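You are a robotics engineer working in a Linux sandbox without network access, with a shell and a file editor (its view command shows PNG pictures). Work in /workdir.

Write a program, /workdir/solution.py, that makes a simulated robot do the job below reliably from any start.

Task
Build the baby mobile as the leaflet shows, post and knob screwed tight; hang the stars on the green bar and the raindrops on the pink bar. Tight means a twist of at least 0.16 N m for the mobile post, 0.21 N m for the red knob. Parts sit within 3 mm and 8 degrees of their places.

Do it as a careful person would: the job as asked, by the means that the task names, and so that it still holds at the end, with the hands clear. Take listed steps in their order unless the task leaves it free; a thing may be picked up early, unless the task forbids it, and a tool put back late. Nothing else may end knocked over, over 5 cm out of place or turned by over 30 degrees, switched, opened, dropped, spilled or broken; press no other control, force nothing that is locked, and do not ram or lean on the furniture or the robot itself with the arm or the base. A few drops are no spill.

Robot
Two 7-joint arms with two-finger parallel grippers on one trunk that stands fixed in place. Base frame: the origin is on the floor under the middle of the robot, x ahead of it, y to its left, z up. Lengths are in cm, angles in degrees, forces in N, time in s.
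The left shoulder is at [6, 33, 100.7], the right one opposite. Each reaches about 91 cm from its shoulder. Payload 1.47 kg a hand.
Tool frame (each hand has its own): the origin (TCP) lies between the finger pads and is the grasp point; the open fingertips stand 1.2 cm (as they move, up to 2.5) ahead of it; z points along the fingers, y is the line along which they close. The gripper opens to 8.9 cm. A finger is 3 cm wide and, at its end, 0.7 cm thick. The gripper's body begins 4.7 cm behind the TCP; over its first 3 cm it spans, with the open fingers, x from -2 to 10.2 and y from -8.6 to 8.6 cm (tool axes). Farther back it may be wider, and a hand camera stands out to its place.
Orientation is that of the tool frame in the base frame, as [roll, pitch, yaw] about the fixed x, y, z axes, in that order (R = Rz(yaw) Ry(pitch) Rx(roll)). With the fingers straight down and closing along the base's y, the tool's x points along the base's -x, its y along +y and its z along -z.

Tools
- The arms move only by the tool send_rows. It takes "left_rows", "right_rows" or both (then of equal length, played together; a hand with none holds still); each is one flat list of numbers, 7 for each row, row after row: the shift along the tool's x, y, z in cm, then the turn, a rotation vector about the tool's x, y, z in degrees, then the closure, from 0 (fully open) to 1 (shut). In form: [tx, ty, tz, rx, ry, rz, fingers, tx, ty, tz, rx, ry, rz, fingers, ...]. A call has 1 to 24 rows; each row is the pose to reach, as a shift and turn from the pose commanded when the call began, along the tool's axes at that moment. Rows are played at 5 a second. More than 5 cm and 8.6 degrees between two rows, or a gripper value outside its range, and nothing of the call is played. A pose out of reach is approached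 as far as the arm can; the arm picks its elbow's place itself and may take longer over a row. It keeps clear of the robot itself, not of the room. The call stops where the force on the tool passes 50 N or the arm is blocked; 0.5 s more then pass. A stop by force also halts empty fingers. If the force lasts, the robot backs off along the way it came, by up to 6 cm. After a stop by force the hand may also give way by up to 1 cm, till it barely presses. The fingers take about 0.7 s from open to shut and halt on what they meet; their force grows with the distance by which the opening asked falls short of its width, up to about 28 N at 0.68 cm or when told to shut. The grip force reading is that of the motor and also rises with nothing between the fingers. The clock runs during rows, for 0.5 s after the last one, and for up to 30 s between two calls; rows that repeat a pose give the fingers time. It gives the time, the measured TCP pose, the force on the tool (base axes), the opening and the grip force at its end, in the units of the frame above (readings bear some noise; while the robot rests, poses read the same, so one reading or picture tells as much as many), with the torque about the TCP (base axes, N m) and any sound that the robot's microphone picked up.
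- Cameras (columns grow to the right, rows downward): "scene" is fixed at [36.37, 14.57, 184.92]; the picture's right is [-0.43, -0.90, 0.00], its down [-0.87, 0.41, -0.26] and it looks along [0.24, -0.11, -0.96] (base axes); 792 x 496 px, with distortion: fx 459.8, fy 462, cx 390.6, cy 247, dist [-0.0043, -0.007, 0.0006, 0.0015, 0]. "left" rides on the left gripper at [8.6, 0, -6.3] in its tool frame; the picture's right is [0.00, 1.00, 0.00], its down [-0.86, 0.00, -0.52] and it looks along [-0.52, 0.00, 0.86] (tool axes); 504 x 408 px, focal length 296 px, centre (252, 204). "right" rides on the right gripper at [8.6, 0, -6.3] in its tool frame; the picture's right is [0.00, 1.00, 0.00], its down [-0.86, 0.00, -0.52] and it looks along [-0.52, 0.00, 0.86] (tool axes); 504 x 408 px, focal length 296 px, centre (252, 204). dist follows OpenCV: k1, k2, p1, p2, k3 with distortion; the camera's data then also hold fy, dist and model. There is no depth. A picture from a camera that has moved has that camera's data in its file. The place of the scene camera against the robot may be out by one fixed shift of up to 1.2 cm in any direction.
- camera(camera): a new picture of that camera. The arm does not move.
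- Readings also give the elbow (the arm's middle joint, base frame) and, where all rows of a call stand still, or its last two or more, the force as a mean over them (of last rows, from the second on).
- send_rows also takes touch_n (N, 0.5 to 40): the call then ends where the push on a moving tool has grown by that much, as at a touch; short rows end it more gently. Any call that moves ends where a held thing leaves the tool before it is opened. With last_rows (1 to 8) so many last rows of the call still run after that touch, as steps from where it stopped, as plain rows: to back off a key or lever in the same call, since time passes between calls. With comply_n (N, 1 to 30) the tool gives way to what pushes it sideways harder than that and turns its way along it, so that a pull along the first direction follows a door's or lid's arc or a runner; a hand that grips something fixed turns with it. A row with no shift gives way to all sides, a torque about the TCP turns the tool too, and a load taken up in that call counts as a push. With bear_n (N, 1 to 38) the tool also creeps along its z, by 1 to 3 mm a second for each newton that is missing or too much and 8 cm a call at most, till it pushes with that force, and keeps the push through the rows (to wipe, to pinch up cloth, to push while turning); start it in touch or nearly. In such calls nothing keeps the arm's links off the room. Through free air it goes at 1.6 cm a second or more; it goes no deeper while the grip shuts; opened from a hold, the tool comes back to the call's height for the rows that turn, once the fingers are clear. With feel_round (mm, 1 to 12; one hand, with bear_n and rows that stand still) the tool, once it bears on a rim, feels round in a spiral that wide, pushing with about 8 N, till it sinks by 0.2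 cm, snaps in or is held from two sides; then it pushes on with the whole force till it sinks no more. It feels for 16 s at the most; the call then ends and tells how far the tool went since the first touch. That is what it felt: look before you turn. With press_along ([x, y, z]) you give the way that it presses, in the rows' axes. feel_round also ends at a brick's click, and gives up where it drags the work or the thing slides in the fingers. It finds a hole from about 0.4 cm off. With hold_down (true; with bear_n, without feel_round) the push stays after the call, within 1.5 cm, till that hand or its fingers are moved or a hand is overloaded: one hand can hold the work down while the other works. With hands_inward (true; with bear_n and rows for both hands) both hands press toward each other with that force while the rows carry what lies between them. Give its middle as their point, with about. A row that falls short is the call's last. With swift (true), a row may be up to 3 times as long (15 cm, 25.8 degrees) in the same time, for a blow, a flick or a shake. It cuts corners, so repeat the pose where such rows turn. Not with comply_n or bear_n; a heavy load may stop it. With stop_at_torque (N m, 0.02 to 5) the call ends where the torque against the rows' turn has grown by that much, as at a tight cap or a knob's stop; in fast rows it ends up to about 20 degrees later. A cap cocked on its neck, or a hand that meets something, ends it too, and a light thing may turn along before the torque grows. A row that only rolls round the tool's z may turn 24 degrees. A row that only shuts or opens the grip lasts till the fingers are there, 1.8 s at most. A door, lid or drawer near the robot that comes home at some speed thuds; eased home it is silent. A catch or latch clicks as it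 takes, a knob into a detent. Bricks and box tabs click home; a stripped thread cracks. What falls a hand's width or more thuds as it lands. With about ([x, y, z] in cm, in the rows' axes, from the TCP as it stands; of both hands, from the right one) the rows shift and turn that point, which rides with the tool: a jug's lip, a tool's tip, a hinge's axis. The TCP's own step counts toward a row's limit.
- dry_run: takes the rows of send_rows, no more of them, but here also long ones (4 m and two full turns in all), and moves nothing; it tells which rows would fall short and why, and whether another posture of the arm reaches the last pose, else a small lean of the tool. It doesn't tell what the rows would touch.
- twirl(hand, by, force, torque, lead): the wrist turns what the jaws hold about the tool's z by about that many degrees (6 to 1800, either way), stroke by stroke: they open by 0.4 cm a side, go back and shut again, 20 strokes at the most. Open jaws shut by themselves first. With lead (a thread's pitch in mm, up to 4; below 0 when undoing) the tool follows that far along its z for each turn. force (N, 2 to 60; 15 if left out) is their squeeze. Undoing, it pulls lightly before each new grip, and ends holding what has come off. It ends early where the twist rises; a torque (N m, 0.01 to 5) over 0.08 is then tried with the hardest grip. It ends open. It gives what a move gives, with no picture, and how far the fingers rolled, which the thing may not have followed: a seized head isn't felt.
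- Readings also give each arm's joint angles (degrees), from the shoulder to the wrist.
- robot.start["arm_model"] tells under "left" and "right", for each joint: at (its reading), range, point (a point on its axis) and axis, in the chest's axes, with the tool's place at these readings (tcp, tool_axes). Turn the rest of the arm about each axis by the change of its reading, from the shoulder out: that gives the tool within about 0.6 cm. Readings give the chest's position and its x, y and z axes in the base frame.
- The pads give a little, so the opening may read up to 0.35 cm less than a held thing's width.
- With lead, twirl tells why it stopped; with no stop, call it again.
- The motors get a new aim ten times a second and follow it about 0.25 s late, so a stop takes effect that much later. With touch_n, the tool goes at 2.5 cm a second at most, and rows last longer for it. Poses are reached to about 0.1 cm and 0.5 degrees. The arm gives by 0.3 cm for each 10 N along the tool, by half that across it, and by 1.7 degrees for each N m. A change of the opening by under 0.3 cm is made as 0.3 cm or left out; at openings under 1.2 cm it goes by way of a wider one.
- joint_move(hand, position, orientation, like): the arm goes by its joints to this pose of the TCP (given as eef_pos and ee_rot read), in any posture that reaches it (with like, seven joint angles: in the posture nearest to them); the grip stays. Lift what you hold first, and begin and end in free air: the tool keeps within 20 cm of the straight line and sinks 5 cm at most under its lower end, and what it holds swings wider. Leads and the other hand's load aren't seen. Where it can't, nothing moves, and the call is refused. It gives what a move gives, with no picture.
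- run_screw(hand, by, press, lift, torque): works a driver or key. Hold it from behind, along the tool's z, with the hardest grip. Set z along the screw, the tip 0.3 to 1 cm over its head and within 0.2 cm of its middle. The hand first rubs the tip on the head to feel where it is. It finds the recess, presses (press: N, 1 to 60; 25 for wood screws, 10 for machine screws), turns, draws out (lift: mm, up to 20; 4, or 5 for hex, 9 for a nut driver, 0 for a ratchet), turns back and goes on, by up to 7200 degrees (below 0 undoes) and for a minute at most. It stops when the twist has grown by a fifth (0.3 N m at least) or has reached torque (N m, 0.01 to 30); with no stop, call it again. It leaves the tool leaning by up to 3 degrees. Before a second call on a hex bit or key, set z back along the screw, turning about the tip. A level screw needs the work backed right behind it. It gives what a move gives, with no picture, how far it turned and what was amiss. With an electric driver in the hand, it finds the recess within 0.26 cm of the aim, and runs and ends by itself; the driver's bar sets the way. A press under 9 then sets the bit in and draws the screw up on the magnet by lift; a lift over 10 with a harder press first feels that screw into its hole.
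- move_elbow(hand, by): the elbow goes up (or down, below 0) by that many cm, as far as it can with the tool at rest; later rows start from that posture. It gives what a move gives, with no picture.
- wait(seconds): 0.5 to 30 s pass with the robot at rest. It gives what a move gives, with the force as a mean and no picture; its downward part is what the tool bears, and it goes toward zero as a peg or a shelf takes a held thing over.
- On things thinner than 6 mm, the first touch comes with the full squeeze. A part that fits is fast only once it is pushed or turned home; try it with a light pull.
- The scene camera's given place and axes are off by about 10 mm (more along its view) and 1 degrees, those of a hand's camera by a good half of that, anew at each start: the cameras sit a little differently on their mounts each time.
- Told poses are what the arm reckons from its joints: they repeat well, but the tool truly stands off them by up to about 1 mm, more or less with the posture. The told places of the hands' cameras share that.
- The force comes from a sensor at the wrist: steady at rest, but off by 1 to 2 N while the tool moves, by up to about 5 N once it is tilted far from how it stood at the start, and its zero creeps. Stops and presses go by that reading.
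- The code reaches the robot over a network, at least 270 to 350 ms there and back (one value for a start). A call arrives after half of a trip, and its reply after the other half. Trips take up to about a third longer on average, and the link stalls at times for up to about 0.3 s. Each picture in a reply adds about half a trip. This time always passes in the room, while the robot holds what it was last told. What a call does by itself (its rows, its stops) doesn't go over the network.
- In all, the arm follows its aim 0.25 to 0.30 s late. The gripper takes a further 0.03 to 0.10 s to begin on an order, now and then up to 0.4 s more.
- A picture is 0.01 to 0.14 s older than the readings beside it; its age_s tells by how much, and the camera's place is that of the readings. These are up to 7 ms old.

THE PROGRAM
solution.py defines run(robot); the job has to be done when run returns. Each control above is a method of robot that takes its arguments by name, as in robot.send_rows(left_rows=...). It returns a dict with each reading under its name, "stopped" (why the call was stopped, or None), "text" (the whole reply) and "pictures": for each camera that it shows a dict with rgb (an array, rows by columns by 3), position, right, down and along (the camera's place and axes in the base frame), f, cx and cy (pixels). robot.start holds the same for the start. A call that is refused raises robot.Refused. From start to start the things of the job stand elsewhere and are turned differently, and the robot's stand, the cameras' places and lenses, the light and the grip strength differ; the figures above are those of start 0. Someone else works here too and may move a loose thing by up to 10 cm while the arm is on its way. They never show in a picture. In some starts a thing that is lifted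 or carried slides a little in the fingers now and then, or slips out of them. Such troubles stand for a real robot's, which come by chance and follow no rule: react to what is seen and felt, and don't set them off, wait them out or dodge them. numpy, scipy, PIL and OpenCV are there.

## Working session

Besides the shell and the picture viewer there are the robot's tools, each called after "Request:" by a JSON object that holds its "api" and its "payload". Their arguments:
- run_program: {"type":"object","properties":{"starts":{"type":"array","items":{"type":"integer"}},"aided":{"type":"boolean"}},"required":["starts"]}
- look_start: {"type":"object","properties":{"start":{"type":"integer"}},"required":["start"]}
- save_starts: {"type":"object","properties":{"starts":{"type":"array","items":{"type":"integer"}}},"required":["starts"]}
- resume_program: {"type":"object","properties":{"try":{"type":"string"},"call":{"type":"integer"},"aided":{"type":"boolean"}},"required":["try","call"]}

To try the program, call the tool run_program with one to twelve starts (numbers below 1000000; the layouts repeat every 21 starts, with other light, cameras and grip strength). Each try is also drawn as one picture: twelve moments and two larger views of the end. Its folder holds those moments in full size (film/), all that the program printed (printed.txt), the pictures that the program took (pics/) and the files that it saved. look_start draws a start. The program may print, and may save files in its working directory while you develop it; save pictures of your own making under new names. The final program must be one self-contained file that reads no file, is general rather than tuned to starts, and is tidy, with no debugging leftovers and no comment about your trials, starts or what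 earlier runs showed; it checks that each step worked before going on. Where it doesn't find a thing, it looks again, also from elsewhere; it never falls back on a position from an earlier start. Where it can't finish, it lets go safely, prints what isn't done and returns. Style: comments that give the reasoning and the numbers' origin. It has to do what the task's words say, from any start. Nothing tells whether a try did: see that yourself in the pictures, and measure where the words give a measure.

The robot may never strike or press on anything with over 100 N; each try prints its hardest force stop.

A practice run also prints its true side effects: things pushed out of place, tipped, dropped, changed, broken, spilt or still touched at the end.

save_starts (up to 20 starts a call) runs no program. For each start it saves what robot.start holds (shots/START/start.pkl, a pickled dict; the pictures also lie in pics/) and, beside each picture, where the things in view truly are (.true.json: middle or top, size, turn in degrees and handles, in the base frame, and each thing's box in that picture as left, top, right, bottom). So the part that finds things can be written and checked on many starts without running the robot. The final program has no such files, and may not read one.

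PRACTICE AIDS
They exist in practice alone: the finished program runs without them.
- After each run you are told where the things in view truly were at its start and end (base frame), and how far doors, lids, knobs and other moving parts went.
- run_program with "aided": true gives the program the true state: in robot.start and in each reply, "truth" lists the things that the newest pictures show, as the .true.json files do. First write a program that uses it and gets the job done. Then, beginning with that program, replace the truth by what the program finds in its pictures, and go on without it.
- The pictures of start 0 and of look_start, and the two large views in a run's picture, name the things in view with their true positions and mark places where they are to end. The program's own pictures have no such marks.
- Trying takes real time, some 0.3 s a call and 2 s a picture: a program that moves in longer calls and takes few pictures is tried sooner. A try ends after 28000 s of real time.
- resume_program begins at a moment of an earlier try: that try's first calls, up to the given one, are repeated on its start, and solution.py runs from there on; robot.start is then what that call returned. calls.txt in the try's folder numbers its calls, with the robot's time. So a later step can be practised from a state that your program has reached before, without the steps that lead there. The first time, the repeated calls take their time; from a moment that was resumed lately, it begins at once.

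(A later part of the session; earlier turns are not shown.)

```bash
cd /workdir; cat m/5_handle.py
```

```text
# ---------------------------------------------------------------- taking and putting down

BACK = 5.0      # the straight way of the empty hand to and from a part
LIFT = 5.0 * Z  # the straight way of a part from and to the table
NEAR = 61.0     # within this distance of its shoulder a hand works upright over the mobile
FLOOR = 0.24    # the least height of the fingers over the table

# A place for a part in the mobile's frame, the way to it from free air, and its price.
Goal = namedtuple('Goal', 'seat entry price')
# What a part is fetched for. Screws have to be held from above, on their axis.
Errand = namedtuple('Errand', 'arms goals screw')


def usable(arm, room, pose, entry, holds, enough=np.inf):
    """The holds that work for a part at this pose, with what they cost there.

    The hand has to fit round the part, come and go along its own axis, and take the part along
    the entry. The cheapest holds are checked first, until there are enough.
    """
    tools = pose @ holds.poses
    prices = np.full(holds.count, np.inf)
    for width in np.unique(holds.widths):
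        balls = np.vstack([hand_balls(width), hand_balls(width + SPARE)])
        same = np.flatnonzero(holds.widths == width)
        lowest = (tools[same, 2, :3] @ balls[:, :3].T - balls[:, 3]).min(1) + tools[same, 2, 3]
        prices[same[lowest > TABLE + FLOOR]] = 0
    for stations in (tools, tools @ shift(-BACK * Z), shift(entry) @ tools):
        left = prices < np.inf
        prices[left] = np.maximum(prices[left], arm.strain(stations[left]) if left.any() else 0)
    # Fingers that point upward, or a camera below them, lose the table as a plain background.
    holds = holds.dearer(prices + 2 * ramp(tools[:, 2, 0], -0.2, -0.8) + 4 * ramp(tools[:, 2, 2], 0, 1))
    prices = np.full(holds.count, np.inf)
    for first in range(0, holds.count, 200):
        batch = holds.where(slice(first, first + 200))
        tools = pose @ batch.poses
        gaps = room.gap(*arm.chain.links(arm.chain.solve(tools)[0])) - 1.5
        for width in np.unique(batch.widths):
            same = batch.widths == width
            for share in (0, 0.5, 1):
                empty, loaded = tools[same] @ shift(-share * BACK * Z), shift(share * entry) @ tools[same]
                gaps[same] = np.min([gaps[same], room.hand_gap(empty, width + SPARE, False),
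                                     room.hand_gap(loaded, width, False)], 0)
        prices[first:first + 200] = np.where(gaps > 0.35, 2.5 * ramp(gaps, 2, 0.35) ** 2, np.inf)
        if np.isfinite(prices).sum() >= enough:
            break
    return holds.dearer(prices)


def on_axis(holds):
    """The holds from above whose TCP is on the part's axis, as nearly as a real grip gets."""
    return holds.where((holds.poses[:, 2, 2] < -0.99) & (norm(place(holds.poses)[:, :2]) < 0.55))


def cheapest(options):
    """The option whose last item, a Holds, has the lowest price; None if all are empty."""
    return min((option for option in options if option[-1].count),
               key=lambda option: option[-1].prices[0], default=None)


class Handling(Bench):
    """Gets parts into a hand in the way that their next step needs."""

    def builder(self):
        """The arm that stacks and screws: the one on the side where those parts lie."""
        parts = [b.middle for b in self.others(self.leaflet) if b.shape not in (STAR, RAINDROP)]
        return self.nearest_arm(np.mean(parts, 0))

    def user(self, part):
        return self.nearest_arm(part.middle) if part.shape in (STAR, RAINDROP) else self.builder

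    def way_out(self, body):
        """How a loose part leaves its place: up, or off the peg that it hangs on."""
        if body.pose[2, 3] < TABLE + 15:
            return LIFT * (body is not self.mobile)
        if body.shape in (STAR, RAINDROP):
            return 4 * unit((place(body.pose) - place(self.mobile.pose)) * (X + Y))
        return (TABLE + 28 - body.pose[2, 3]) * Z

    def ways_to_take(self, arm, body, room, holds):
        """Those of the holds that work where the body lies; if it is in a hand, the one it has."""
        if not body.holder:
            return usable(arm, room, body.pose, self.way_out(body), holds)
        own = Holds(inverse(body.pose)[None], np.array([arm.gap]), np.zeros(1))
        return own.where(np.array([body.holder is arm]))

    def plan(self, body, errand, room, base=None):
        """The cheapest (arm, goal, holds) that gets the body to a goal in one go, or None.

        base: the frame that the goals are given in, if it is not the mobile as it stands.
        """
        pose = self.mobile.pose if base is None else base
        suitable = on_axis if errand.screw else lambda holds: holds
        options = []
        for arm in errand.arms:
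            holds = suitable(self.ways_to_take(arm, body, room, suitable(holds_of(body.shape))))
            options += [(arm, goal, usable(arm, room, pose @ goal.seat, pose[:3, :3] @ goal.entry,
                                           holds.dearer(goal.price), 60)) for goal in errand.goals]
        return cheapest(options)

    def fetch(self, body, errand):
        """Gets the body into a hand that can take it to a goal; returns that arm and goal."""
        for _ in range(12):
            if not body.holder and not body.sure:
                self.find(body)
            firm = not body.holder or body.sure and self.check_grip(body.holder, body.holder.look())
            plan = firm and self.plan(body, errand, Room(self.others(body)))
            if not plan:
                self.move_aside(body, errand)
            elif body.holder:
                return plan[:2]
            else:
                self.take(plan[0], body, plan[2])
        raise Trouble(f'there is no way to hold the {body.name}')

    def take(self, arm, body, wanted):
        """Looks from afar and from near, grips the body by one of the holds, and lifts it."""
        holds, views = wanted, []
        for back in (14, BACK, BACK, BACK, BACK):
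            station = body.pose @ holds.poses[:1] @ shift(-back * Z)
            if back > BACK and (arm.strain(station) > 3 or Room(self.others()).hand_gap(station, OPEN) < 2):
                continue
            arm.fingers(holds.widths[0] + SPARE)
            self.go(arm, station[0])
            views = views[-1:] + [arm.look()]
            self.sight(body, views)
            self.refresh(views[-1], body)
            holds = self.ways_to_take(arm, body, Room(self.others(body)), wanted)
            if not holds.count:
                raise Trouble(f'the {body.name} cannot be taken as planned')
            steps = inverse(arm.pose) @ body.pose @ holds.poses @ shift(-BACK * Z)
            astray = norm(place(steps)) / 1.5 + norm(rotation_vector(steps)) / 12
            best = (holds.prices + 0.3 * astray).argmin()
            holds = holds.where([best])
            if astray[best] < 1.5:
                break
        else:
            raise Trouble(f'the {body.name} does not stay put')
        grasp, width, way_out = body.pose @ holds.poses[0], holds.widths[0], self.way_out(body)
        arm.fingers(width + SPARE)
        arm.line(grasp @ shift(-(BACK - 1) * Z))
        arm.approach(grasp)
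        if not arm.grip(width):
            body.sure = False
            raise Trouble(f'the fingers did not get the {body.name}')
        # The pads centre the part and square it up; along them it stays where it lay.
        short = inverse(arm.pose) @ grasp
        body.pose = shift(place(short) * (X + Z)) @ turn(rotation_vector(short) * Y) @ inverse(holds.poses[0])
        body.holder, arm.held = arm, body
        result, = fit([body], [GRIPPED], [arm.look()], self.others())
        arm.first_seen = result.body.pose if result.support > CLOSE else body.pose
        arm.gripped = body.pose = body.pose if alike(body.pose, arm.first_seen, 0.4, 4) else arm.first_seen
        arm.line(shift(way_out) @ arm.pose, 1.5)

    def check_grip(self, arm, view):
        """Measures how the part sits between the pads, since it may have slid or swung.

        One view from so near is off by up to 2 mm, but always alike: only the change since the
        first view of this grip counts.
        """
        body, others = arm.held, self.others()
        result, = fit([body.at(arm.first_seen)], [GRIPPED], [view], others)
        if result.support < 0.8:
            slides = itertools.product((-1, 0, 1), (0, 1), (-25, 0, 25))
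            poses = [shift((x, 0, z)) @ swing(body.pose, 2 * Z, angle * Y) for x, z, angle in slides]
            result = max((result, *(fit([body.at(pose)], [GRIPPED], [view], others)[0] for pose in poses)),
                         key=lambda each: each.worth)
        if not self.believe(body, result):
            return False
        # A shift along the line of sight hardly shows, and the fit wanders by 5 mm that way.
        sight, change = unit(place(body.pose) - place(view.camera.told)), place(body.pose - arm.first_seen)
        still = alike(shift(-0.85 * sight * (sight @ change)) @ body.pose, arm.first_seen, 0.14, 2.6)
        body.pose = arm.gripped if still else body.pose @ inverse(arm.first_seen) @ arm.gripped
        return True

    def release(self, arm):
        """Lets go and backs off; returns a view of what was let go."""
        arm.unload()
        arm.let_go(BACK)
        return arm.look()

    def free_places(self, body, user, room, site):
        """(price, pose) of places on the table that suit the user's arm, cheapest first."""
        here = carry(body.holder.pose, body.middle[None])[0] if body.holder else body.middle
        spots = grid(100, 2.5) + TABLE * Z
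        spots = spots[self.off_table(spots) < -3]
        prices = (0.3 * np.maximum(np.abs(level_distance(spots, user.chain.shoulder) - 52) - 7, 0)
                  + 0.02 * level_distance(spots, here)
                  + 4 * ramp(level_distance(spots, site), 26, 10)    # the hand needs room there
                  + 2 * ramp(self.off_table(spots), -10, -3))         # it may be nudged, or roll
        spots, prices = spots[prices < prices.min() + 8], prices[prices < prices.min() + 8]
        core, found = 0.6 * body.shape.corners + 0.4 * body.shape.centre, []
        for number, rest in enumerate(body.shape.rests):
            for yaw in turns(Z, range(0, 360, 30)):
                poses = shift(spots) @ yaw @ rest
                gaps = room.body_gap(poses, body.shape, False)
                total = prices + 4 * number + 3 * ramp(gaps, 4, 1.5)
                good = np.flatnonzero((gaps > 1.5) & (self.off_table(carry(poses, core)).max(1) < -1))
                good = good[np.argsort(total[good])]
                good = good[np.sort(thin(spots[good], 7))[:8]]
                found += zip(total[good], poses[good])
        return sorted(found, key=lambda each: each[0])

    def move_aside(self, body, errand, coming=()):
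        """Puts the body where the errand can be done from, or else at least somewhere better.

        coming: bodies that stand for room that will be needed later; the last is the mobile.
        """
        room, later = Room(self.others(body)), Room([*self.others(body), *coming])
        ways = {arm: self.ways_to_take(arm, body, room, holds_of(body.shape)) for arm in self.arms}
        if not any(holds.count for holds in ways.values()):
            return self.free(body)
        site = place((self.mobile, *coming)[-1].pose)
        user = min(errand.arms, key=lambda arm: level_distance(arm.chain.shoulder, site))
        places, options = self.free_places(body, user, later, site), []
        for price, pose in places:
            option = cheapest((arm, pose, usable(arm, room, pose, LIFT, holds.dearer(price), 60))
                              for arm, holds in ways.items())
            options += [option] if option else []
            if len(options) == 30:
                break
        if not options:
            if body.holder:
                raise Trouble(f'there is no place for the {body.name}')
            return self.free(body)

        def serves(pose, errand=errand, base=None):
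            there = Body(body.name, body.shape, pose)
            return self.plan(there, errand, later, base) if errand.goals else self.handy(there, errand.arms, later)

        options.sort(key=lambda option: option[2].prices[0])
        choice = next((option for option in options if serves(option[1])), None)
        if not choice:  # it takes two moves, and the first has to lead on to a place that serves
            good = itertools.islice(filter(serves, (pose for _, pose in places[:48:5])), 4)
            onward = Errand(self.arms, [Goal(pose, LIFT, 0) for pose in good], False)
            choice = next((option for option in options if serves(option[1], onward, np.eye(4))), options[0])
        arm, pose, holds = choice
        if not body.holder:
            self.take(arm, body, holds)
        self.set_down(arm, pose)

    def handy(self, body, arms, room):
        """Whether one of the arms can take the body without much strain."""
        holds = holds_of(body.shape)
        return any((usable(arm, room, body.pose, LIFT, holds, 1).prices < 6).any() for arm in arms)

    def set_down(self, arm, pose):
        body = arm.held
        self.go(arm, shift(LIFT) @ pose @ inverse(body.pose))
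        view = arm.look()
        self.check_grip(arm, view)
        self.refresh(view)
        if Room(self.others()).body_gap(pose[None], body.shape, False) < 0.7:
            raise Trouble(f'the place for the {body.name} is taken')
        goal = pose @ inverse(body.pose)
        arm.line(shift(1.0 * Z) @ goal, 1.5)
        if not arm.feel(shift(-0.8 * Z) @ goal, 0.12):
            raise Trouble(f'the {body.name} did not meet the table')
        view = self.release(arm)
        body.pose = pose
        self.sight(body, [view])

    def free(self, body):
        """Helps a part that no hand can take: by a push, or by taking a neighbour away."""
        room, shoulder = Room(self.others(body)), self.nearest_arm(body.middle).chain.shoulder
        offsets = []
        for offset in carry(turns(Z, range(0, 360, 20)), np.outer((2.5, 5), X)).reshape(-1, 3):
            poses = shift(np.linspace(0 * offset, offset, 6)) @ body.pose
            gaps = np.minimum(room.body_gap(poses, body.shape, False), 2.5)  # room for a finger
            there = body.at(poses[-1])
            before, after = (max(level_distance(b.middle, shoulder), NEAR) for b in (body, there))
            if (gaps.min() > min(gaps[0], 1) - 0.2
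                    and self.off_table(there.middle) < max(self.off_table(body.middle), -2)):
                gain = before - after + gaps[-1] - gaps[0] + 6 * self.handy(there, self.arms, room)
                offsets += [(gain, offset)] if gain > 1.5 else []
        for _, offset in sorted(offsets, key=lambda each: -each[0]):
            ways = [way for arm in self.arms for way in self.ways_to_push(arm, body, offset, room)]
            if ways:
                return self.push(body, *min(ways, key=lambda way: way[0])[1:])
        own = Room([body])
        near = [b for b in self.others(body, self.leaflet, self.mobile)
                if own.body_gap(b.pose[None], b.shape, False)[0] < Room.FAR
                and self.handy(b, self.arms, Room(self.others(b)))]
        if not near:
            raise Trouble(f'the {body.name} is out of reach')
        neighbour = min(near, key=lambda b: level_distance(b.middle, shoulder))
        lane = shift(np.outer((0, 5, 10), unit((shoulder - body.middle) * (X + Y)))) @ body.pose
        return self.clear_away(neighbour, [body.at(pose) for pose in lane], self.mobile.pose)

    def ways_to_push(self, arm, body, offset, room):
        """(price, arm, start, end) for the shut fingers to push the body by that offset."""
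        own, tips, way = Room([body]), hand_balls(0), unit(offset)
        out, across = unit((body.middle - arm.chain.shoulder) * (X + Y)), np.cross(Z, way)
        breadth = np.ptp(carry(body.pose, body.shape.skin) @ across)
        leans = [toward(heading(out) + aside) * np.tan(np.radians(tilt))
                 for tilt in (20, 32, 43) for aside in (0, -45, 45)]
        for share, lean, roll in itertools.product(
                (0, -0.3, 0.3) if breadth > 12 else (0,), [0, *leans], range(0, 360, 90)):
            tool = frame(lean - Z, way) @ turn(roll * Z)
            height = TABLE + 0.4 - (carry(tool, tips[:, :3])[:, 2] - tips[:, 3]).min()
            aim = (body.middle + share * breadth * across - fingertip(0) * tool[:3, 2]) * (X + Y) + height * Z
            poses = shift(aim - np.outer(np.arange(body.shape.radius + 6, 0, -0.4), way)) @ tool
            free = np.minimum.accumulate(own.hand_gap(poses, 0, False)) > 1.0
            if free[0] and not free[-1]:
                start = poses[free.sum() - 1]
                path = shift([LIFT, *np.linspace(0 * way, offset + way, 5)]) @ start
                price = arm.strain(path).max() + 2 * abs(share)
                if price < np.inf and min(room.hand_gap(path, 0, False).min(),
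                                          room.gap(*arm.chain.links(arm.chain.solve(path)[0])).min() - 1) > 0.5:
                    yield price, arm, start, path[-1]

    def push(self, body, arm, start, end):
        arm.fingers(0)
        self.go(arm, shift(LIFT) @ start)
        was = body.middle
        self.sight(body, [arm.look()])
        if level_distance(was, body.middle) < 0.7:
            arm.approach(start)
            arm.feel(end, 0.4, 8)
            way = place(arm.pose) - place(start)
            body.pose, body.sure = shift(0.8 * way * (X + Y)) @ body.pose, False
            arm.line(shift(-0.8 * unit(way)) @ arm.pose)
            arm.line(shift(LIFT) @ arm.pose)

    def clear_away(self, part, lane, site):
        """Takes a part out of a lane of bodies, and away from the mobile that will stand at the site."""
        if not part.sure:
            self.find(part)
        self.move_aside(part, Errand([self.user(part)], [], False), [*lane, Body('mobile', ENVELOPE, site)])
```

```bash
cd /workdir; cat m/6_job.py
```

```text
# ---------------------------------------------------------------- building the mobile

# Each part's height over its seat when its hole first meets the stud below it.
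MEETS = {POST: 1.3, DRUM: 5.8, GREEN: 2.8, PINK: 2.0, KNOB: 1.2}
PITCH = 0.125  # of both threads, as for M8
STIFF = 0.09   # a twist that tells of the seat; a running thread takes about 0.03 N m
ATTEMPTS = 10


def top_hold(shape):
    """The TCP's height on the axis of a screw, and the screw's width there."""
    holds = on_axis(holds_of(shape)).dearer(0)
    return holds.poses[0, 2, 3], holds.widths[0]


class Job(Handling):
    """The leaflet's steps. Each can be begun again from whatever a failed attempt has left."""

    def __init__(self, robot):
        super().__init__(robot)
        self.hung = {}  # ornament: seat

    def add_to_mobile(self, part, seat, colour=None):
        self.mobile.shape = self.mobile.shape.plus(part.shape, seat, colour)
        self.bodies.remove(part)

    def remove_from_mobile(self, part):
        hung, self.hung = self.hung, {}
        self.mobile.shape = Shape('wood', [p for p in self.mobile.shape.pieces if p.colour != 'mask'])
        self.bodies += hung
        part.pose, part.sure = self.mobile.pose @ hung.pop(part), False
        for other, seat in hung.items():
            self.book(other, seat)

    def place_foot(self):
        """Slides the foot by its stud to where the builder can work upright over the mobile."""
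        foot, shoulder = self.mobile, self.builder.chain.shoulder
        for _ in range(12):
            if not foot.sure:
                self.find(foot)
            here = place(foot.pose)
            if level_distance(here, shoulder) < NEAR + 2:
                return
            sites = grid(100, 1) + TABLE * Z
            sites = sites[(level_distance(sites, shoulder) < NEAR) & (self.off_table(sites) < -7.5)]
            lanes, parts = np.linspace(here + 0 * sites, sites, 15)[..., :2], self.others(foot)
            gaps = np.array([cKDTree(carry(b.pose, b.shape.skin)[:, :2]).query(lanes)[0] for b in parts]) - 7.55
            # A part that lies close by the foot now is no hindrance if the foot leaves it behind.
            blocks = gaps.min(1) < np.minimum(0.8, gaps[:, 0] - 0.1)
            best = (level_distance(sites, here) / 5 + 4 * blocks.sum(0)
                    + (ramp(gaps[:, -1], 6, 0) * ~blocks).sum(0)).argmin()
            lane = shift(np.linspace(0 * here, sites[best] - here, 5)) @ foot.pose
            if blocks[:, best].any():
                self.clear_away(parts[blocks[:, best].argmax()], [foot.at(pose) for pose in lane], lane[-1])
            else:
                self.slide_foot(lane)
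        raise Trouble('the foot stays out of reach')

    def make_room(self):
        """Moves the parts that the growing mobile would shut off."""
        for part in self.others(self.leaflet, self.mobile, self.post):
            for _ in range(6):
                room = Room(self.others(part) + [Body('mobile', ENVELOPE, self.mobile.pose)])
                if self.handy(part, [self.user(part)], room):
                    break
                self.clear_away(part, [], self.mobile.pose)

    def slide_foot(self, lane):
        foot, room, options = self.mobile, Room(self.others(self.mobile)), []
        for arm in self.arms:
            holds = holds_of(FOOT)
            for pose in lane[::2]:
                holds = usable(arm, room, pose, 0 * Z, holds)
            options.append((arm, holds))
        if not cheapest(options):
            raise Trouble('no hand reaches the stud of the foot')
        arm, holds = cheapest(options)
        self.take(arm, foot, holds)
        way = (place(lane[-1]) - place(arm.pose @ foot.pose)) * (X + Y)
        if norm(way - place(lane[-1]) + place(lane[0])) < 1:  # else it was moved, and the lane is void
            arm.feel(shift(way) @ arm.pose, 0.5, 12)
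        self.sight(foot, [self.release(arm)])

    def sight_mobile(self, views):
        """Measures the mobile; it is sought round its place if it is not there."""
        mobile, hiding = self.mobile, self.hiding(self.mobile)
        result, = fit([mobile], [STANDING], views, hiding)
        if result.support < CLOSE:
            self.believe(mobile, self.sought(mobile, views[-1:], hiding, mobile.middle))
            raise Trouble('the mobile is not where it was')
        # A lean of the fit comes from the camera's error; the top, which is nearest, is what counts.
        top = mobile.shape.corners[:, 2].max() * Z
        mobile.pose = frame(Z, result.body.pose[:3, 0], carry(result.body.pose, top[None])[0] - top)

    def bring(self, arm, goal):
        """Takes the held part to its way in, and measures both it and the mobile from there.

        The part hides its own place, so the hand looks from a little to each side. The post, wood
        like the foot, only stands out against the table.
        """
        self.mobile.pose[2, 3] = TABLE
        entry = self.mobile.pose[:3, :3] @ goal.entry
        station = shift(entry) @ self.mobile.pose @ goal.seat @ inverse(arm.held.pose)
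        side = unit(np.cross(entry, place(station @ arm.camera.told) - place(station @ arm.held.pose)))
        room, views = Room(self.others()), []
        for sign in (1, -1):
            peeks = shift(np.outer((11, 8) * (arm.held is self.post) + (3.5, 2, 0), sign * side)) @ station
            free = (arm.strain(peeks) < 6) & (arm.clearance(room, peeks, arm.chain.solve(peeks)[0]) > 1)
            self.go(arm, peeks[free.argmax() if free.any() else -1])
            views.append(arm.look())
        if not self.check_grip(arm, views[-1]):
            raise Trouble(f'the {arm.held.name} sits oddly in the fingers')
        self.sight_mobile(views)

    def over_seat(self, part, seat, height, offset=(0, 0, 0)):
        """The tool pose that holds the part at that height over its seat, off by (x, y, twist)."""
        x, y, twist = offset
        return shift((x, y, height)) @ self.mobile.pose @ seat @ turn(twist * Z) @ inverse(part.pose)

    def height_over(self, part, seat):
        pose = part.holder.pose @ part.pose if part.holder else part.pose
        return pose[2, 3] - (self.mobile.pose @ seat)[2, 3]

    def lower(self, arm, part, seat, home=0.3):
        """Lowers the part over the stud or the post till it rests less than home over its seat.

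        The mobile tips at about 2 N sideways, so a part that misses the stud is lifted and tried
        again beside that spot. Once round the post, it is only wriggled in its 0.5 mm of play.
        """
        meets, offset = MEETS[part.shape], np.zeros(3)
        arm.line(self.over_seat(part, seat, meets + 1), 1.5)
        height, tries = meets, 0
        while tries < 25:
            if height > meets - 0.5:
                # A sunflower's seeds cover a disc evenly, from the middle outward.
                offset, tries = 0.11 * tries ** 0.5 * toward(137.5 * tries), tries + 1
                arm.settle(self.over_seat(part, seat, meets + 0.3, offset))
                caught = arm.feel(self.over_seat(part, seat, meets - 0.4, offset), 0.07, 2.5)
            else:
                wriggle = [(24 - k) / 110 * toward(60 * k) + 1.5 * np.sin(k * np.pi / 12) * Z for k in range(1, 25)]
                arm.send([self.over_seat(part, seat, height - 0.02, offset + each) for each in wriggle])
                caught, tries = False, tries + 3
            if not caught and not arm.feel(self.over_seat(part, seat, -0.6, offset), 0.12, 2.5):
                arm.line(self.over_seat(part, seat, meets, offset), 1.5)
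                raise Trouble(f'the {part.name} met nothing')
            height = self.height_over(part, seat)
            if height < home:
                return
        arm.line(self.over_seat(part, seat, meets + 1, offset), 0.5)
        part.sure = False  # it may be held the wrong way round, so it is to be put down and taken anew
        raise Trouble(f'the {part.name} catches on the post')

    def misfit(self, part, seat, views, slack):
        """The part's pose in its seat's frame as the views show it, or None if it is not there.

        Mobile and part are fitted in the same views, so the camera's error drops out.
        """
        mobile, others = self.mobile, self.others(self.mobile, part)
        whole = Body('mobile', mobile.shape.plus(part.shape, seat, 'mask'), mobile.pose)
        pose = fit([whole], [STANDING], views, others)[0].body.pose
        result, = fit([part.at(pose @ seat)], [slack], views, others + [mobile.at(pose)])
        return inverse(pose @ seat) @ result.body.pose if result.support > CLOSE else None

    def on_seat(self, part, seat, views):
        """The post centres a part, so only its height and its lean can be wrong."""
        error = self.misfit(part, seat, views, (0.03, 0.03, 1, 3, 3, 3))
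        return error is not None and abs(error[2, 3]) < 0.3 and angle_between(error[:3, 2], Z) < 4

    def on_post(self, part, height):
        """Whether a loose part is round the mobile's axis, at most that high over its seat."""
        return (not part.holder and level_distance(place(part.pose), place(self.mobile.pose)) < 0.6
                and abs(self.height_over(part, PLACES[part.shape][0])) < height)

    def locate_both(self, part):
        for body in (self.mobile, part):
            if not body.sure and not body.holder:
                self.find(body)

    def stack(self, part):
        """Puts the drum or a bar over the post."""
        self.locate_both(part)
        seat, entry = PLACES[part.shape][0], (MEETS[part.shape] + 1.5) * Z
        if self.on_post(part, 0.3) and (part is self.drum or part.pose[2, 2] > 0):
            views = self.inspect(part.middle)  # it has fallen into its place
        else:
            spins = turns(Z, (0, 180) if part is self.pink else range(0, 360, 30))
            goals = [Goal(seat @ spin, entry, (part is self.green) * self.crowding(spin)) for spin in spins]
            arm, goal = self.fetch(part, Errand([self.builder], goals, False))
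            self.bring(arm, goal)
            self.lower(arm, part, goal.seat)
            views = [self.release(arm)]
        if part is self.green:  # from now on the green bar gives the mobile its heading
            self.mobile.pose = frame(Z, part.pose[:3, 0], place(self.mobile.pose))
        if not self.on_seat(part, seat, views):
            part.sure = False
            raise Trouble(f'the {part.name} is not on its seat')
        self.add_to_mobile(part, seat)

    def crowding(self, spin):
        """A price for pegs that would stand out over the parts that are stacked next."""
        pegs = carry(self.mobile.pose @ spin, 13.8 * np.array([X, Y, -X, -Y]))
        return sum(3 * ramp(level_distance(pegs, body.middle).min(), 12, 4)
                   for body in (self.pink, self.knob) if body.pose is not None)

    # ------------------------------------------------------------ the two screws

    def screw(self, part, torque):
        self.locate_both(part)
        if not (self.on_post(part, MEETS[part.shape] - 0.35) and part.pose[2, 2] > 0.99):
            self.start_thread(part)
        self.tighten(part, torque)
        self.add_to_mobile(part, PLACES[part.shape][0])

    def start_thread(self, part):
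        """Sets the post or the knob on its stud and turns it till the thread has taken it."""
        seat, meets = PLACES[part.shape][0], MEETS[part.shape]
        goals = [Goal(seat @ spin, (meets + 1.5) * Z, 0) for spin in SPINS[::3]]
        arm, goal = self.fetch(part, Errand([self.builder], goals, True))
        # The part is round, so the wrist may begin far back and have a long stroke before it.
        roll = -arm.outward * arm.chain.solve(self.over_seat(part, goal.seat, 0)[None])[0][0, 6]
        goal = goal._replace(seat=goal.seat @ turn((roll + 100) * Z))
        self.bring(arm, goal)
        self.lower(arm, part, goal.seat, meets - 0.4)
        stroke = [swing(arm.pose, place(self.mobile.pose), -angle * Z) for angle in range(8, 161, 8)]
        arm.send(stroke, bear_n=5, press_along=(-arm.pose[2, :3]).tolist())
        if not -0.2 < self.height_over(part, seat) < meets - 0.35:
            raise Trouble(f'the thread did not take the {part.name}')
        arm.unload()
        arm.let_go(2.5)

    def hover(self, point, width):
        """Opens the builder's fingers over a point; views from opposite sides cancel each other's error."""
        arm = self.builder
        arm.fingers(width + SPARE)
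        self.go(arm, arm.upright(point + 3.5 * Z, 40))
        views = [arm.look()]
        arm.roll_to(arm.pose @ turn(-180 * Z), -180)
        return views + [arm.look()]

    def tighten(self, part, torque):
        """Turns a screw, stroke by stroke, till the wrist has felt more than that twist."""
        arm, seat = self.builder, PLACES[part.shape][0]
        over, width = top_hold(part.shape)
        views = self.hover(place(part.pose) + over * Z, width)
        if not self.believe(part, fit([part], [UPRIGHT], views, self.hiding(part))[0]):
            part.sure = self.mobile.sure = False
            raise Trouble(f'the {part.name} is not where it was')
        self.mobile.pose[:2, 3] = carry(part.pose, over * Z[None])[0, :2]
        height, rolled, twists = max(self.height_over(part, seat), 0), 0, []
        for _ in range(16):
            start = arm.upright(place(self.mobile.pose @ seat) + (over + height) * Z, -140)
            if rolled:
                arm.roll_to(start, -rolled)
            else:
                arm.approach(start)
            # A push keeps the foot from turning, but uses up some of the pads' hold; if the twist
            # falls short, more push and less are tried by turns.
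            rolled, twist = self.stroke(part, (5, 8, 3)[len(twists) % 3], torque + 0.07)
            height = max(height - PITCH * rolled / 360, 0)
            twists += [twist] if twist > STIFF else []
            # The reading is good to 0.02 N m. A weak grip may not give all of the margin aimed at.
            if max(twists, default=0) > torque + (0.07 if len(twists) < 3 else 0.03):
                break
        else:
            raise Trouble(f'the {part.name} does not get tight')
        arm.let_go(BACK)
        views = self.hover(place(self.mobile.pose @ seat) + over * Z, width)
        if part is self.knob:  # the bars may have turned along
            self.believe(self.mobile, self.turned(self.mobile.pose, views, self.others(self.mobile)))
        if not self.on_seat(part, seat, views):
            raise Trouble(f'the {part.name} is tight but not on its seat')

    def stroke(self, part, push, enough):
        """Grips a screw, turns it and lets go; returns the angle and the highest twist read.

        The pads slip at about 0.3 N m and would then roll the mobile sideways. So the hand turns
        fast only while the thread runs freely; else by steps of 4 degrees, each adding 0.06 N m.
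        """
        arm, width = self.builder, top_hold(part.shape)[1]
        idle, weight, top = arm.torque[2], arm.force[2], arm.pose[2, 3]
        rolled, twists, steps = 0, [0], 4
        held = arm.grip(width)
        while held and rolled < (290 if steps else 230) and max(twists) < enough:
            before = arm.pose
            if steps:
                stopped = arm.send(before @ turns(Z, (2, 4)), bear_n=push)
                twists.append(arm.torque[2] - idle)
            else:
                stopped = arm.send(before @ turns(Z, (15, 30, 45, 60)), bear_n=push, stop_at_torque=STIFF)
            steps = 4 if stopped or arm.torque[2] - idle > STIFF else max(steps - 1, 0)
            rolled += rotation_vector(inverse(before) @ arm.pose)[2]
            held = arm.gap > width - 0.5
            # Slipping pads also sink, and must not come to rub on the bar under the knob.
            if np.greater(twists, STIFF).sum() > 8 or top - arm.pose[2, 3] > 0.45:
                break
        if not held:
            part.sure = self.mobile.sure = False
            raise Trouble(f'the {part.name} is not between the fingers')
        # The arm has given 0.03 cm for each newton, and would lurch if let go under that load.
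        arm.send([arm.pose @ shift(-0.03 * (arm.force[2] - weight) * Z)])
        arm.fingers(width + SPARE)
        return rolled, max(twists)

    # ------------------------------------------------------------ the ornaments

    def turn_mobile(self, angle):
        """Turns the whole mobile by its knob: clockwise, so that neither thread comes loose."""
        arm, (over, width) = self.builder, top_hold(KNOB)
        top = PLACES[KNOB][0] @ shift(over * Z)
        self.sight_mobile(self.hover(place(self.mobile.pose @ top), width))
        start = arm.upright(place(self.mobile.pose @ top), -angle / 2)
        arm.roll_to(shift(3.5 * Z) @ start, 140 - angle / 2)
        arm.approach(start)
        if not arm.grip(width):
            self.mobile.sure = False
            raise Trouble('the fingers did not get the knob')
        # The foot would drag with as much twist as the pads hold, so it is lifted just clear.
        arm.line(shift(0.6 * Z) @ start, 0.15)
        # It starts and stops gently, so that the ornaments do not swing.
        ease = (1 - np.cos(np.linspace(0, np.pi, 25)[1:])) / 2
        arm.send(arm.pose @ turns(Z, angle * ease))
        arm.feel(start @ turn(angle * Z) @ shift(0.1 * Z), 0.1, 5)
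        self.mobile.pose = self.mobile.pose @ turn(-angle * Z)
        arm.let_go(BACK)
        self.sight_mobile([arm.look()])

    def pegs(self, shape):
        """The goals for an ornament: its ring goes over a free peg's end bead, centred on the peg."""
        return [Goal(shift(PLAY * Z) @ seat, 4.5 * seat[:3, 2], 0) for seat in PLACES[shape]
                if not any(np.allclose(seat, taken) for taken in self.hung.values())]

    def choose_ornament(self, loose):
        """The one to hang next, and the angle by which the mobile has to be turned for it."""
        errand, options = Errand(self.arms, self.pegs(loose[0].shape), False), []
        for angle in range(0, 271, 30):
            mobile = self.mobile.at(self.mobile.pose @ turn(-angle * Z))
            for part in loose:
                plan = self.plan(part, errand, Room(self.others(part, self.mobile) + [mobile]), mobile.pose)
                if plan:
                    options.append((plan[2].prices[0] + 2.5 * (angle > 0) + angle / 200, part, angle))
        return min(options, key=lambda option: option[0], default=(0, loose[0], self.facing(errand)))[1:]

    def facing(self, errand):
        """The turn that points a free peg at the arm on the ornaments' side."""
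        helper, = (arm for arm in self.arms if arm is not self.builder)
        wanted = heading(helper.chain.shoulder - place(self.mobile.pose))
        angle = min((heading((self.mobile.pose @ goal.seat)[:3, 2]) - wanted + 45) % 360 for goal in errand.goals)
        return 0 if angle < 90 else min(angle - 45, 270)

    def hang(self, shape):
        """Hangs one more ornament of this kind on its bar."""
        loose = [body for body in self.bodies if body.shape is shape]
        loose = [body for body in loose if body.holder] or loose
        for part in loose:
            self.locate_both(part)
        for part, goal in itertools.product(loose, self.pegs(shape)):
            seat = shift(-PLAY * Z) @ goal.seat
            if not part.holder and norm(place(part.pose) - place(self.mobile.pose @ seat)) < 0.5:
                if self.hangs(part, seat, self.inspect(part.middle)):  # it has fallen into its place
                    return self.book(part, seat)
        part, angle = self.choose_ornament(loose)
        if angle and not part.holder:
            self.turn_mobile(angle)
        arm, goal = self.fetch(part, Errand(self.arms, self.pegs(shape), False))
        self.bring(arm, goal)
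        seat, home = shift(-PLAY * Z) @ goal.seat, self.over_seat(part, goal.seat, 0)
        outside = shift(self.mobile.pose[:3, :3] @ goal.entry) @ home
        arm.settle(outside)
        if arm.feel(home, 0.2, 2):
            arm.line(outside, 1)
            raise Trouble(f'the {part.name} met the end of its peg')
        self.sight_mobile([arm.look()])
        arm.settle(self.over_seat(part, seat, 0.1))
        if not self.hangs(part, seat, [self.release(arm)]):
            part.sure = False
            raise Trouble(f'the {part.name} does not hang in its place')
        self.book(part, seat)

    def hangs(self, part, seat, views):
        """Whether it hangs near the middle of the free peg; gravity sees to the rest."""
        error = self.misfit(part, seat, views, (0.5, 0.5, 0.3, 8, 8, 8))
        return error is not None and norm(error[:2, 3]) < 0.5 and abs(error[2, 3]) < 0.3

    def book(self, part, seat):
        # It may swing, so it is no guide to the mobile's pose; it only hides and hinders.
        self.hung[part] = seat
        self.add_to_mobile(part, seat, 'mask')

    def review(self):
        """Checks with the hands clear that nothing has been knocked off its peg meanwhile."""
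        for arm in self.arms:
            self.park(arm)
        view = self.scene()
        for part, seat in list(self.hung.items()):
            pose = self.mobile.pose @ seat
            if view.sample(tint(part.shape.colour, view.rgb), carry(pose, part.shape.skin)).mean() > 0.3:
                continue
            self.remove_from_mobile(part)
            if self.hangs(part, seat, self.inspect(place(pose))):
                self.book(part, seat)
        while len(self.hung) < 4:
            self.hang(next(body.shape for body in self.bodies if body.shape in (STAR, RAINDROP)))
        for arm in self.arms:
            self.park(arm)

    # ------------------------------------------------------------ when an attempt fails

    def attempt(self, step, *arguments):
        """Tries a step till it works; False if it never does."""
        for number in range(ATTEMPTS):
            if number % 3 == 2:  # what keeps failing may rest on a wrong belief
                for body in self.others():
                    body.sure = False
            try:
                step(*arguments)
                return True
            except (Trouble, self.robot.Refused) as trouble:
                print(f'Trying again, since {trouble}.')
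            for arm in self.arms:
                with contextlib.suppress(Trouble, self.robot.Refused):
                    self.withdraw(arm)
        return False

    def withdraw(self, arm):
        """Gets a hand away from whatever it was at."""
        if arm.held is self.mobile:
            arm.unload()
        if arm.parked:
            return
        if not arm.held and arm.closure == 1:
            arm.fingers(arm.gap + SPARE)
        ways = [straight(arm.pose, shift(BACK * way) @ arm.pose, 1.0) for way in (Z, -arm.pose[:3, 2])]
        room = Room(self.others())
        best = max(ways if not arm.held else ways[:1],
                   key=lambda poses: arm.clearance(room, poses, np.tile(arm.joints, (len(poses), 1))).mean())
        arm.feel(best[-1], 0.5, 6)

    def give_up(self):
        """Puts down what is held and takes the hands away."""
        for arm in self.arms:
            with contextlib.suppress(Trouble, self.robot.Refused):
                if arm.held:
                    self.move_aside(arm.held, Errand([arm], [], False))
                self.park(arm)


def run(robot):
    job = Job(robot)
    steps = [('finding the parts', job.survey), ('placing the foot', job.place_foot),
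             ('making room', job.make_room),
             ('screwing the post tight', job.screw, job.post, 0.16),
             ('stacking the drum', job.stack, job.drum),
             ('stacking the green bar', job.stack, job.green),
             ('stacking the pink bar', job.stack, job.pink),
             ('screwing the knob tight', job.screw, job.knob, 0.21),
             ('hanging the first star', job.hang, STAR), ('hanging the second star', job.hang, STAR),
             ('hanging the first raindrop', job.hang, RAINDROP),
             ('hanging the second raindrop', job.hang, RAINDROP), ('the last check', job.review)]
    for number, (name, *step) in enumerate(steps):
        if not job.attempt(*step):
            job.give_up()
            print('Not done:', ', '.join(name for name, *_ in steps[number:]) + '.')
            return
        print(f'Done: {name}.')
```

```bash
cd /workdir; cat m/9_dev.py; cat w/ed.py; cat w/L; cat w/C; cat w/dv.py; ls; ls w; ls tries 2>/dev/null | tail -30
```

```text
# ================================================================ DEVELOPMENT HOOKS
import pickle as _pk, os as _os, time as _time, traceback as _tb, json as _json, inspect as _insp
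np.set_printoptions(precision=2, suppress=True, linewidth=200)
_S = dict(n=0, t=0.0, truth={}, job=None, depth=0)
_CFG = _json.load(open('/workdir/w/cfg.json'))
import builtins as _bi
def print(*a, **k):
    with open('log.txt', 'a') as f: _bi.print(*a, file=f)
def _log(*a): print(f"[{_S['n']} {_S['t']:.0f}s]", *a)
class _Robot:
    def __init__(s, r):
        s._r, s.start, s.Refused = r, r.start, r.Refused; s._note(r.start)
    def _note(s, rep):
        _S['t'] = rep.get('t', _S['t']) or _S['t']; _S['last'] = rep
        if rep.get('truth'): _S['truth'] = rep['truth']
    def __getattr__(s, name):
        f = getattr(s._r, name)
        def g(**k):
            _S['n'] += 1
            try: rep = f(**k)
            except s.Refused as e:
                _log('REFUSED', name, str(e)[:200]); raise
            s._note(rep)
            snd = [l for l in rep.get('text', '').split('\n') if 'sound' in l.lower() or 'heard' in l.lower()]
            if snd: _log('   SOUND', snd)
            odd = [l for l in rep.get('text', '').split('\n') if l and not l.startswith(('t:', 'left_', 'right_', 'chest', 'left joints', 'right joints', 'stopped', 'truth', 'heard')) and name not in ('camera', 'move_elbow')]
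            if odd: _log('   TEXT', name, str(odd)[:400])
            return rep
        return g
def _p(pose):
    r = Rotation.from_matrix(pose[:3, :3]).as_euler('xyz', degrees=True)
    return f"{place(pose)} {np.round(r, 1)}"
def _truth(body):
    key = {'foot': 'foot', 'green bar': 'green', 'pink bar': 'pink'}.get(body.name, body.name)
    T = [t for t in (_S['truth'] or []) if key in t['name']]
    if not T or body.pose is None: return ''
    pose = body.holder.pose @ body.pose if body.holder else body.pose
    c = carry(pose, (FOOT if key == 'foot' else body.shape).centre[None])[0]
    t = min(T, key=lambda t: norm(np.array(t['centre']) - c))
    return f"err {c - np.array(t['centre'])} tyaw {t['yaw']} ttilt {t.get('tilt')}"
def _wrap(cls, name, before=None, after=None):
    f = getattr(cls, name)
    def g(self, *a, **k):
        if before: before(self, *a, **k)
        t0 = _time.process_time()
        r = f(self, *a, **k)
        if after: after(self, r, *a, **k)
        if _time.process_time() - t0 > 8 and name in ('plan', 'route', 'sought', 'choose_ornament', 'check_grip'): _log('   slow', name, round(_time.process_time() - t0))
        return r
    setattr(cls, name, g)
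def _nm(a): return ' '.join(x.name if isinstance(x, Body) else x.side if isinstance(x, Arm) else f'{x:.2f}' if isinstance(x, (int, float)) else '' for x in a)
def _bel(self, r, body, result, sure=True):
    if result is None: _log('  believe', body.name, 'None')
    elif sure or not r or _CFG.get('verbose'): _log('  believe', body.name, r, f'sup {result.support:.2f} n {result.good:.0f}', _p(result.body.pose), 'held' if body.holder else '', _truth(result.body))
_wrap(Bench, 'believe', after=_bel)
for _n in 'find take clear_away move_aside set_down push slide_foot bring lower start_thread tighten turn_mobile withdraw give_up'.split():
    _wrap(Job, _n, before=lambda self, *a, _n=_n, **k: _log(_n, _nm(a)))
_wrap(Job, 'sight_mobile', after=lambda self, r, v: _log('  mobile', _p(self.mobile.pose), _truth(self.mobile)))
_wrap(Job, 'misfit', after=lambda self, r, part, seat, *a: _log('  misfit', part.name, None if r is None else _p(r), _truth(part.at(self.mobile.pose @ seat))))
_wrap(Job, 'choose_ornament', after=lambda self, r, *a: _log('  choose', r[0].name, r[0].middle, r[1]))
_wrap(Job, 'fetch', after=lambda self, r, body, e: _log('  fetched', r[0].side, 'goal tool', _p(self.over_seat(body, r[1].seat, 0)), 'in hand', _p(body.pose)))
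for _n in ('plan', 'sought'): _wrap(Job, _n)
_wrap(Job, 'check_grip', after=lambda self, r, arm, v: _log('  in hand', _p(arm.held.pose), 'first', _p(arm.first_seen), _truth(arm.held)))
cv2.setNumThreads(1)
_wrap(Arm, 'route', after=lambda self, r, goal, *a: r is None and _log('  no route', _p(goal)))
_wrap(Arm, 'grip', after=lambda self, r, w: _log('  grip', self.side, r, f'{self.gap:.2f}/{w}', _S['last'].get(self.side + '_finger_force'), _p(self.pose), 'F', self.force))
def _snd(self, r, poses, **o):
    if r or 'bear_n' in o:
        h = ''
        if self.held and self.held.shape in PLACES: h = f"h={_S['job'].height_over(self.held, PLACES[self.held.shape][0]):.2f}"
        _log('  send', {k: v for k, v in o.items() if k != 'press_along'}, (r or '')[:50], _p(self.pose), 'F', self.force, 'T', self.torque, h)
_wrap(Arm, 'send', after=_snd)
def _look(self, v):
    if _CFG.get('views'): _dump((v, [b.at(b.pose) for b in _S['job'].bodies if b.pose is not None]), f"view_{_S['n']}.pkl")
_wrap(Arm, 'look', after=_look)
def _named():
    return {k: v for k, v in globals().items() if isinstance(v, (Shape, type)) and getattr(v, '__module__', None) in (Shape.__module__, None) or isinstance(v, Shape)}
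class _P(_pk.Pickler):
    def persistent_id(s, o):
        if isinstance(o, _Robot): return 'ROBOT'
        if any(o is f for f in FINGERS): return 'F%d' % [o is f for f in FINGERS].index(True)
        return s.names.get(id(o))
def _dump(o, name):
    with open(name, 'wb') as f:
        p = _P(f); p.names = {id(v): k for k, v in _named().items()}; p.dump(o)
def _load(name, robot=None):
    class U(_pk.Unpickler):
        def persistent_load(s, k): return robot if k == 'ROBOT' else FINGERS[int(k[1])] if k in ('F0', 'F1') else globals()[k]
    return U(open(name, 'rb')).load()
_attempt = Job.attempt
def _att(self, step, *a):
    _S['job'] = self; _S['step'] = _S.get('step', -1) + 1
    if _S['step'] < _S.get('from', 0): return True
    if _S['step'] > _CFG.get('until', 99): raise SystemExit
    def logged(*a):
        _dump((self, _S['step']), f"state_{_S['n']}.pkl"); _log('=== STEP', _S['step'], step.__name__, _nm(a))
        try: return step(*a)
        except Trouble as e: _log('TROUBLE', e, '<', ' < '.join(f.name for f in _tb.extract_tb(e.__traceback__)[::-1] if f.name not in ('g', 'logged'))); raise
    return _attempt(self, logged, *a)
Job.attempt = _att
_run, _Job = run, Job
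def run(robot):
    global Job
    robot = _Robot(robot)
    if _CFG.get('resume') and robot.start.get('t', 0) > 1:
        import glob as _g
        best = None
        for f in _CFG['resume']:
            job, step = _load(f, robot)
            d = sum(norm(place(a.pose) - robot.start[a.side + '_eef_pos']) for a in job.arms)
            if best is None or d < best[0]: best = d, job, step, f
        _, job, _S['from'], f = best
        _S['n'] = int(f.split('_')[-1][:-4]); print('resumed', f, best[0])
        for a in job.arms: a.read(robot.start)
        if _CFG.get('exp'):
            _S['job'] = job
            try: exec(open(_CFG['exp']).read(), dict(globals(), job=job, robot=robot))
            except Exception: print(_tb.format_exc())
            return
        class Job(_Job):
            def __new__(cls, r):
                globals()['Job'] = _Job
                return job
    try: _run(robot)
    except SystemExit: pass
    except Exception: print(_tb.format_exc()); _bi.print(_tb.format_exc()[-600:])
    _log('END cpu', round(_time.process_time()))
def ed(f,*pairs):
    p='/workdir/m/'+f; s=open(p).read()
    for a,b in zip(pairs[::2],pairs[1::2]):
        assert s.count(a)==1,(s.count(a),a)
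        s=s.replace(a,b)
    open(p,'w').write(s)
def between(f,a,b,new):
    p='/workdir/m/'+f; s=open(p).read()
    assert s.count(a)==1,(s.count(a),a)
    i=s.index(a); j=s.index(b,i) if b else len(s)
    open(p,'w').write(s[:i]+new+s[j:])
#!/bin/bash
# L run_start from to : compact log between call numbers
f=/workdir/runs/$1/log.txt; [ -f $f ] || f=/workdir/runs/$1/printed.txt
awk -v a=${2:-0} -v b=${3:-99999} '{ if (match($0,/^\[[0-9]+ /)) n=substr($0,2,RLENGTH-2)+0; if (n>=a && n<=b) print }' $f | grep -v "^Trying\|withdraw\|^Done" | sed -e "s/ the row's line, as far along as the tool got//; s/; the commanded pose is now the measured one//; s/'//g; s/  */ /g; s/\[ /[/g; s/ \]/]/g; s/ [0-9]*s\]/]/; s/believe //; s/ True sup//; s/ttilt/tt/; s/tyaw/ty/" | cut -c1-${W:-170}
#!/bin/bash
# C run_start : states and the matching call numbers of calls.txt
python3 - "$1" <<'P'
import sys,re
d=f'/workdir/runs/{sys.argv[1]}/'
calls=[l.split() for l in open(d+'calls.txt') if l[0].isdigit()]
mine=[c for c in calls]
for l in open(d+'log.txt'):
    m=re.match(r'\[(\d+) (\d+)s\] === STEP (.*)',l)
    if m:
        t=int(m[2]); c=[c for c in calls if abs(float(c[1])-t)<0.9]
        print(m[1],m[3].strip(),'t',t,[(x[0],x[1],x[3]) for x in c])
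P
import sys,glob,pickle,os,json,time
sys.path.insert(0,'/workdir')
exec(''.join(open(f).read() for f in sorted(glob.glob('/workdir/m/[0-9]*.py'))))
exec(open('/workdir/w/dbg.py').read())
def lv(run,n):
    v,B=_load(f'/workdir/runs/{run}/view_{n}.pkl')
    return v,B
def byname(B,n): return [b for b in B if b.name==n][0]
def st(run,n=None):
    ns=sorted(int(f.split('_')[-1][:-4]) for f in glob.glob(f'/workdir/runs/{run}/state_*.pkl'))
    n=ns[-1] if n is None else max(k for k in ns if k<=n)
    job,step=_load(f'/workdir/runs/{run}/state_{n}.pkl'); _S['job']=job
    return job
import builtins; print=builtins.print
def _log(*a): pass
def pic(run,name):
    d=json.load(open(f'/workdir/runs/{run}/pics/{name}.json')); d['rgb']=cv2.imread(f'/workdir/runs/{run}/pics/{name}.png')[...,::-1].copy(); return d
m
mk.sh
pics
runs
shots
solution.py
start0
w
C
L
a.jpg
b.jpg
ba.py
base.py
cams.pkl
cfg.json
data.pkl
dbg.py
dev.py
drop.py
drop_drum_0.jpg
drop_drum_1.jpg
drop_drum_10.jpg
drop_drum_11.jpg
drop_drum_2.jpg
drop_drum_3.jpg
drop_drum_4.jpg
drop_drum_5.jpg
drop_drum_6.jpg
drop_drum_7.jpg
drop_drum_8.jpg
drop_drum_9.jpg
drop_green_0.jpg
drop_green_1.jpg
drop_green_10.jpg
drop_green_11.jpg
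drop_green_2.jpg
drop_green_3.jpg
drop_green_4.jpg
drop_green_5.jpg
drop_green_6.jpg
drop_green_7.jpg
drop_green_8.jpg
drop_green_9.jpg
drop_knob_0.jpg
drop_knob_1.jpg
drop_knob_10.jpg
drop_knob_11.jpg
drop_knob_12.jpg
drop_knob_13.jpg
drop_knob_14.jpg
drop_knob_15.jpg
drop_knob_16.jpg
drop_knob_17.jpg
drop_knob_18.jpg
drop_knob_19.jpg
drop_knob_2.jpg
drop_knob_20.jpg
drop_knob_21.jpg
drop_knob_22.jpg
drop_knob_23.jpg
drop_knob_3.jpg
drop_knob_4.jpg
drop_knob_5.jpg
drop_knob_6.jpg
drop_knob_7.jpg
drop_knob_8.jpg
drop_knob_9.jpg
drop_pink_0.jpg
drop_pink_1.jpg
drop_pink_10.jpg
drop_pink_11.jpg
drop_pink_2.jpg
drop_pink_3.jpg
drop_pink_4.jpg
drop_pink_5.jpg
drop_pink_6.jpg
drop_pink_7.jpg
drop_pink_8.jpg
drop_pink_9.jpg
drop_post_0.jpg
drop_post_1.jpg
drop_post_2.jpg
drop_post_3.jpg
drop_post_4.jpg
drop_post_5.jpg
drop_post_6.jpg
drop_post_7.jpg
drop_star_0.jpg
drop_star_1.jpg
dv.py
e1.py
e2.py
e3.py
ed.py
exp.py
fits.pkl
fits_cam.pkl
kin.py
lay.py
lay0.pkl
lay1.pkl
lay10.pkl
lay11.pkl
lay12.pkl
lay13.pkl
lay14.pkl
lay15.pkl
lay16.pkl
lay17.pkl
lay18.pkl
lay19.pkl
lay2.pkl
lay20.pkl
lay3.pkl
lay4.pkl
lay5.pkl
lay6.pkl
lay7.pkl
lay8.pkl
lay9.pkl
left.jpg
m0.txt
m1.txt
mock.py
mock0.jpg
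mock1.jpg
mock10.jpg
mock11.jpg
mock12.jpg
mock13.jpg
mock14.jpg
mock15.jpg
mock16.jpg
mock17.jpg
mock18.jpg
mock19.jpg
mock2.jpg
mock20.jpg
mock21.jpg
mock22.jpg
mock23.jpg
mock24.jpg
mock25.jpg
mock26.jpg
mock27.jpg
mock28.jpg
mock29.jpg
mock3.jpg
mock4.jpg
mock5.jpg
mock6.jpg
mock7.jpg
mock8.jpg
mock9.jpg
mont.py
o1.txt
o2.txt
rect.py
right.jpg
sc.py
scenes0.jpg
scenes1.jpg
scenes2.jpg
scenes3.jpg
summary.txt
t1.py
t10.py
t11.py
t12.py
t2.py
t3.py
t4.py
t5.py
t6.py
t6b.py
t7.py
t8.py
t8l.py
t9.py
u1.py
u2.py
u3.py
v1.py
v2.py
v3.py
x1.py
x2.py
```

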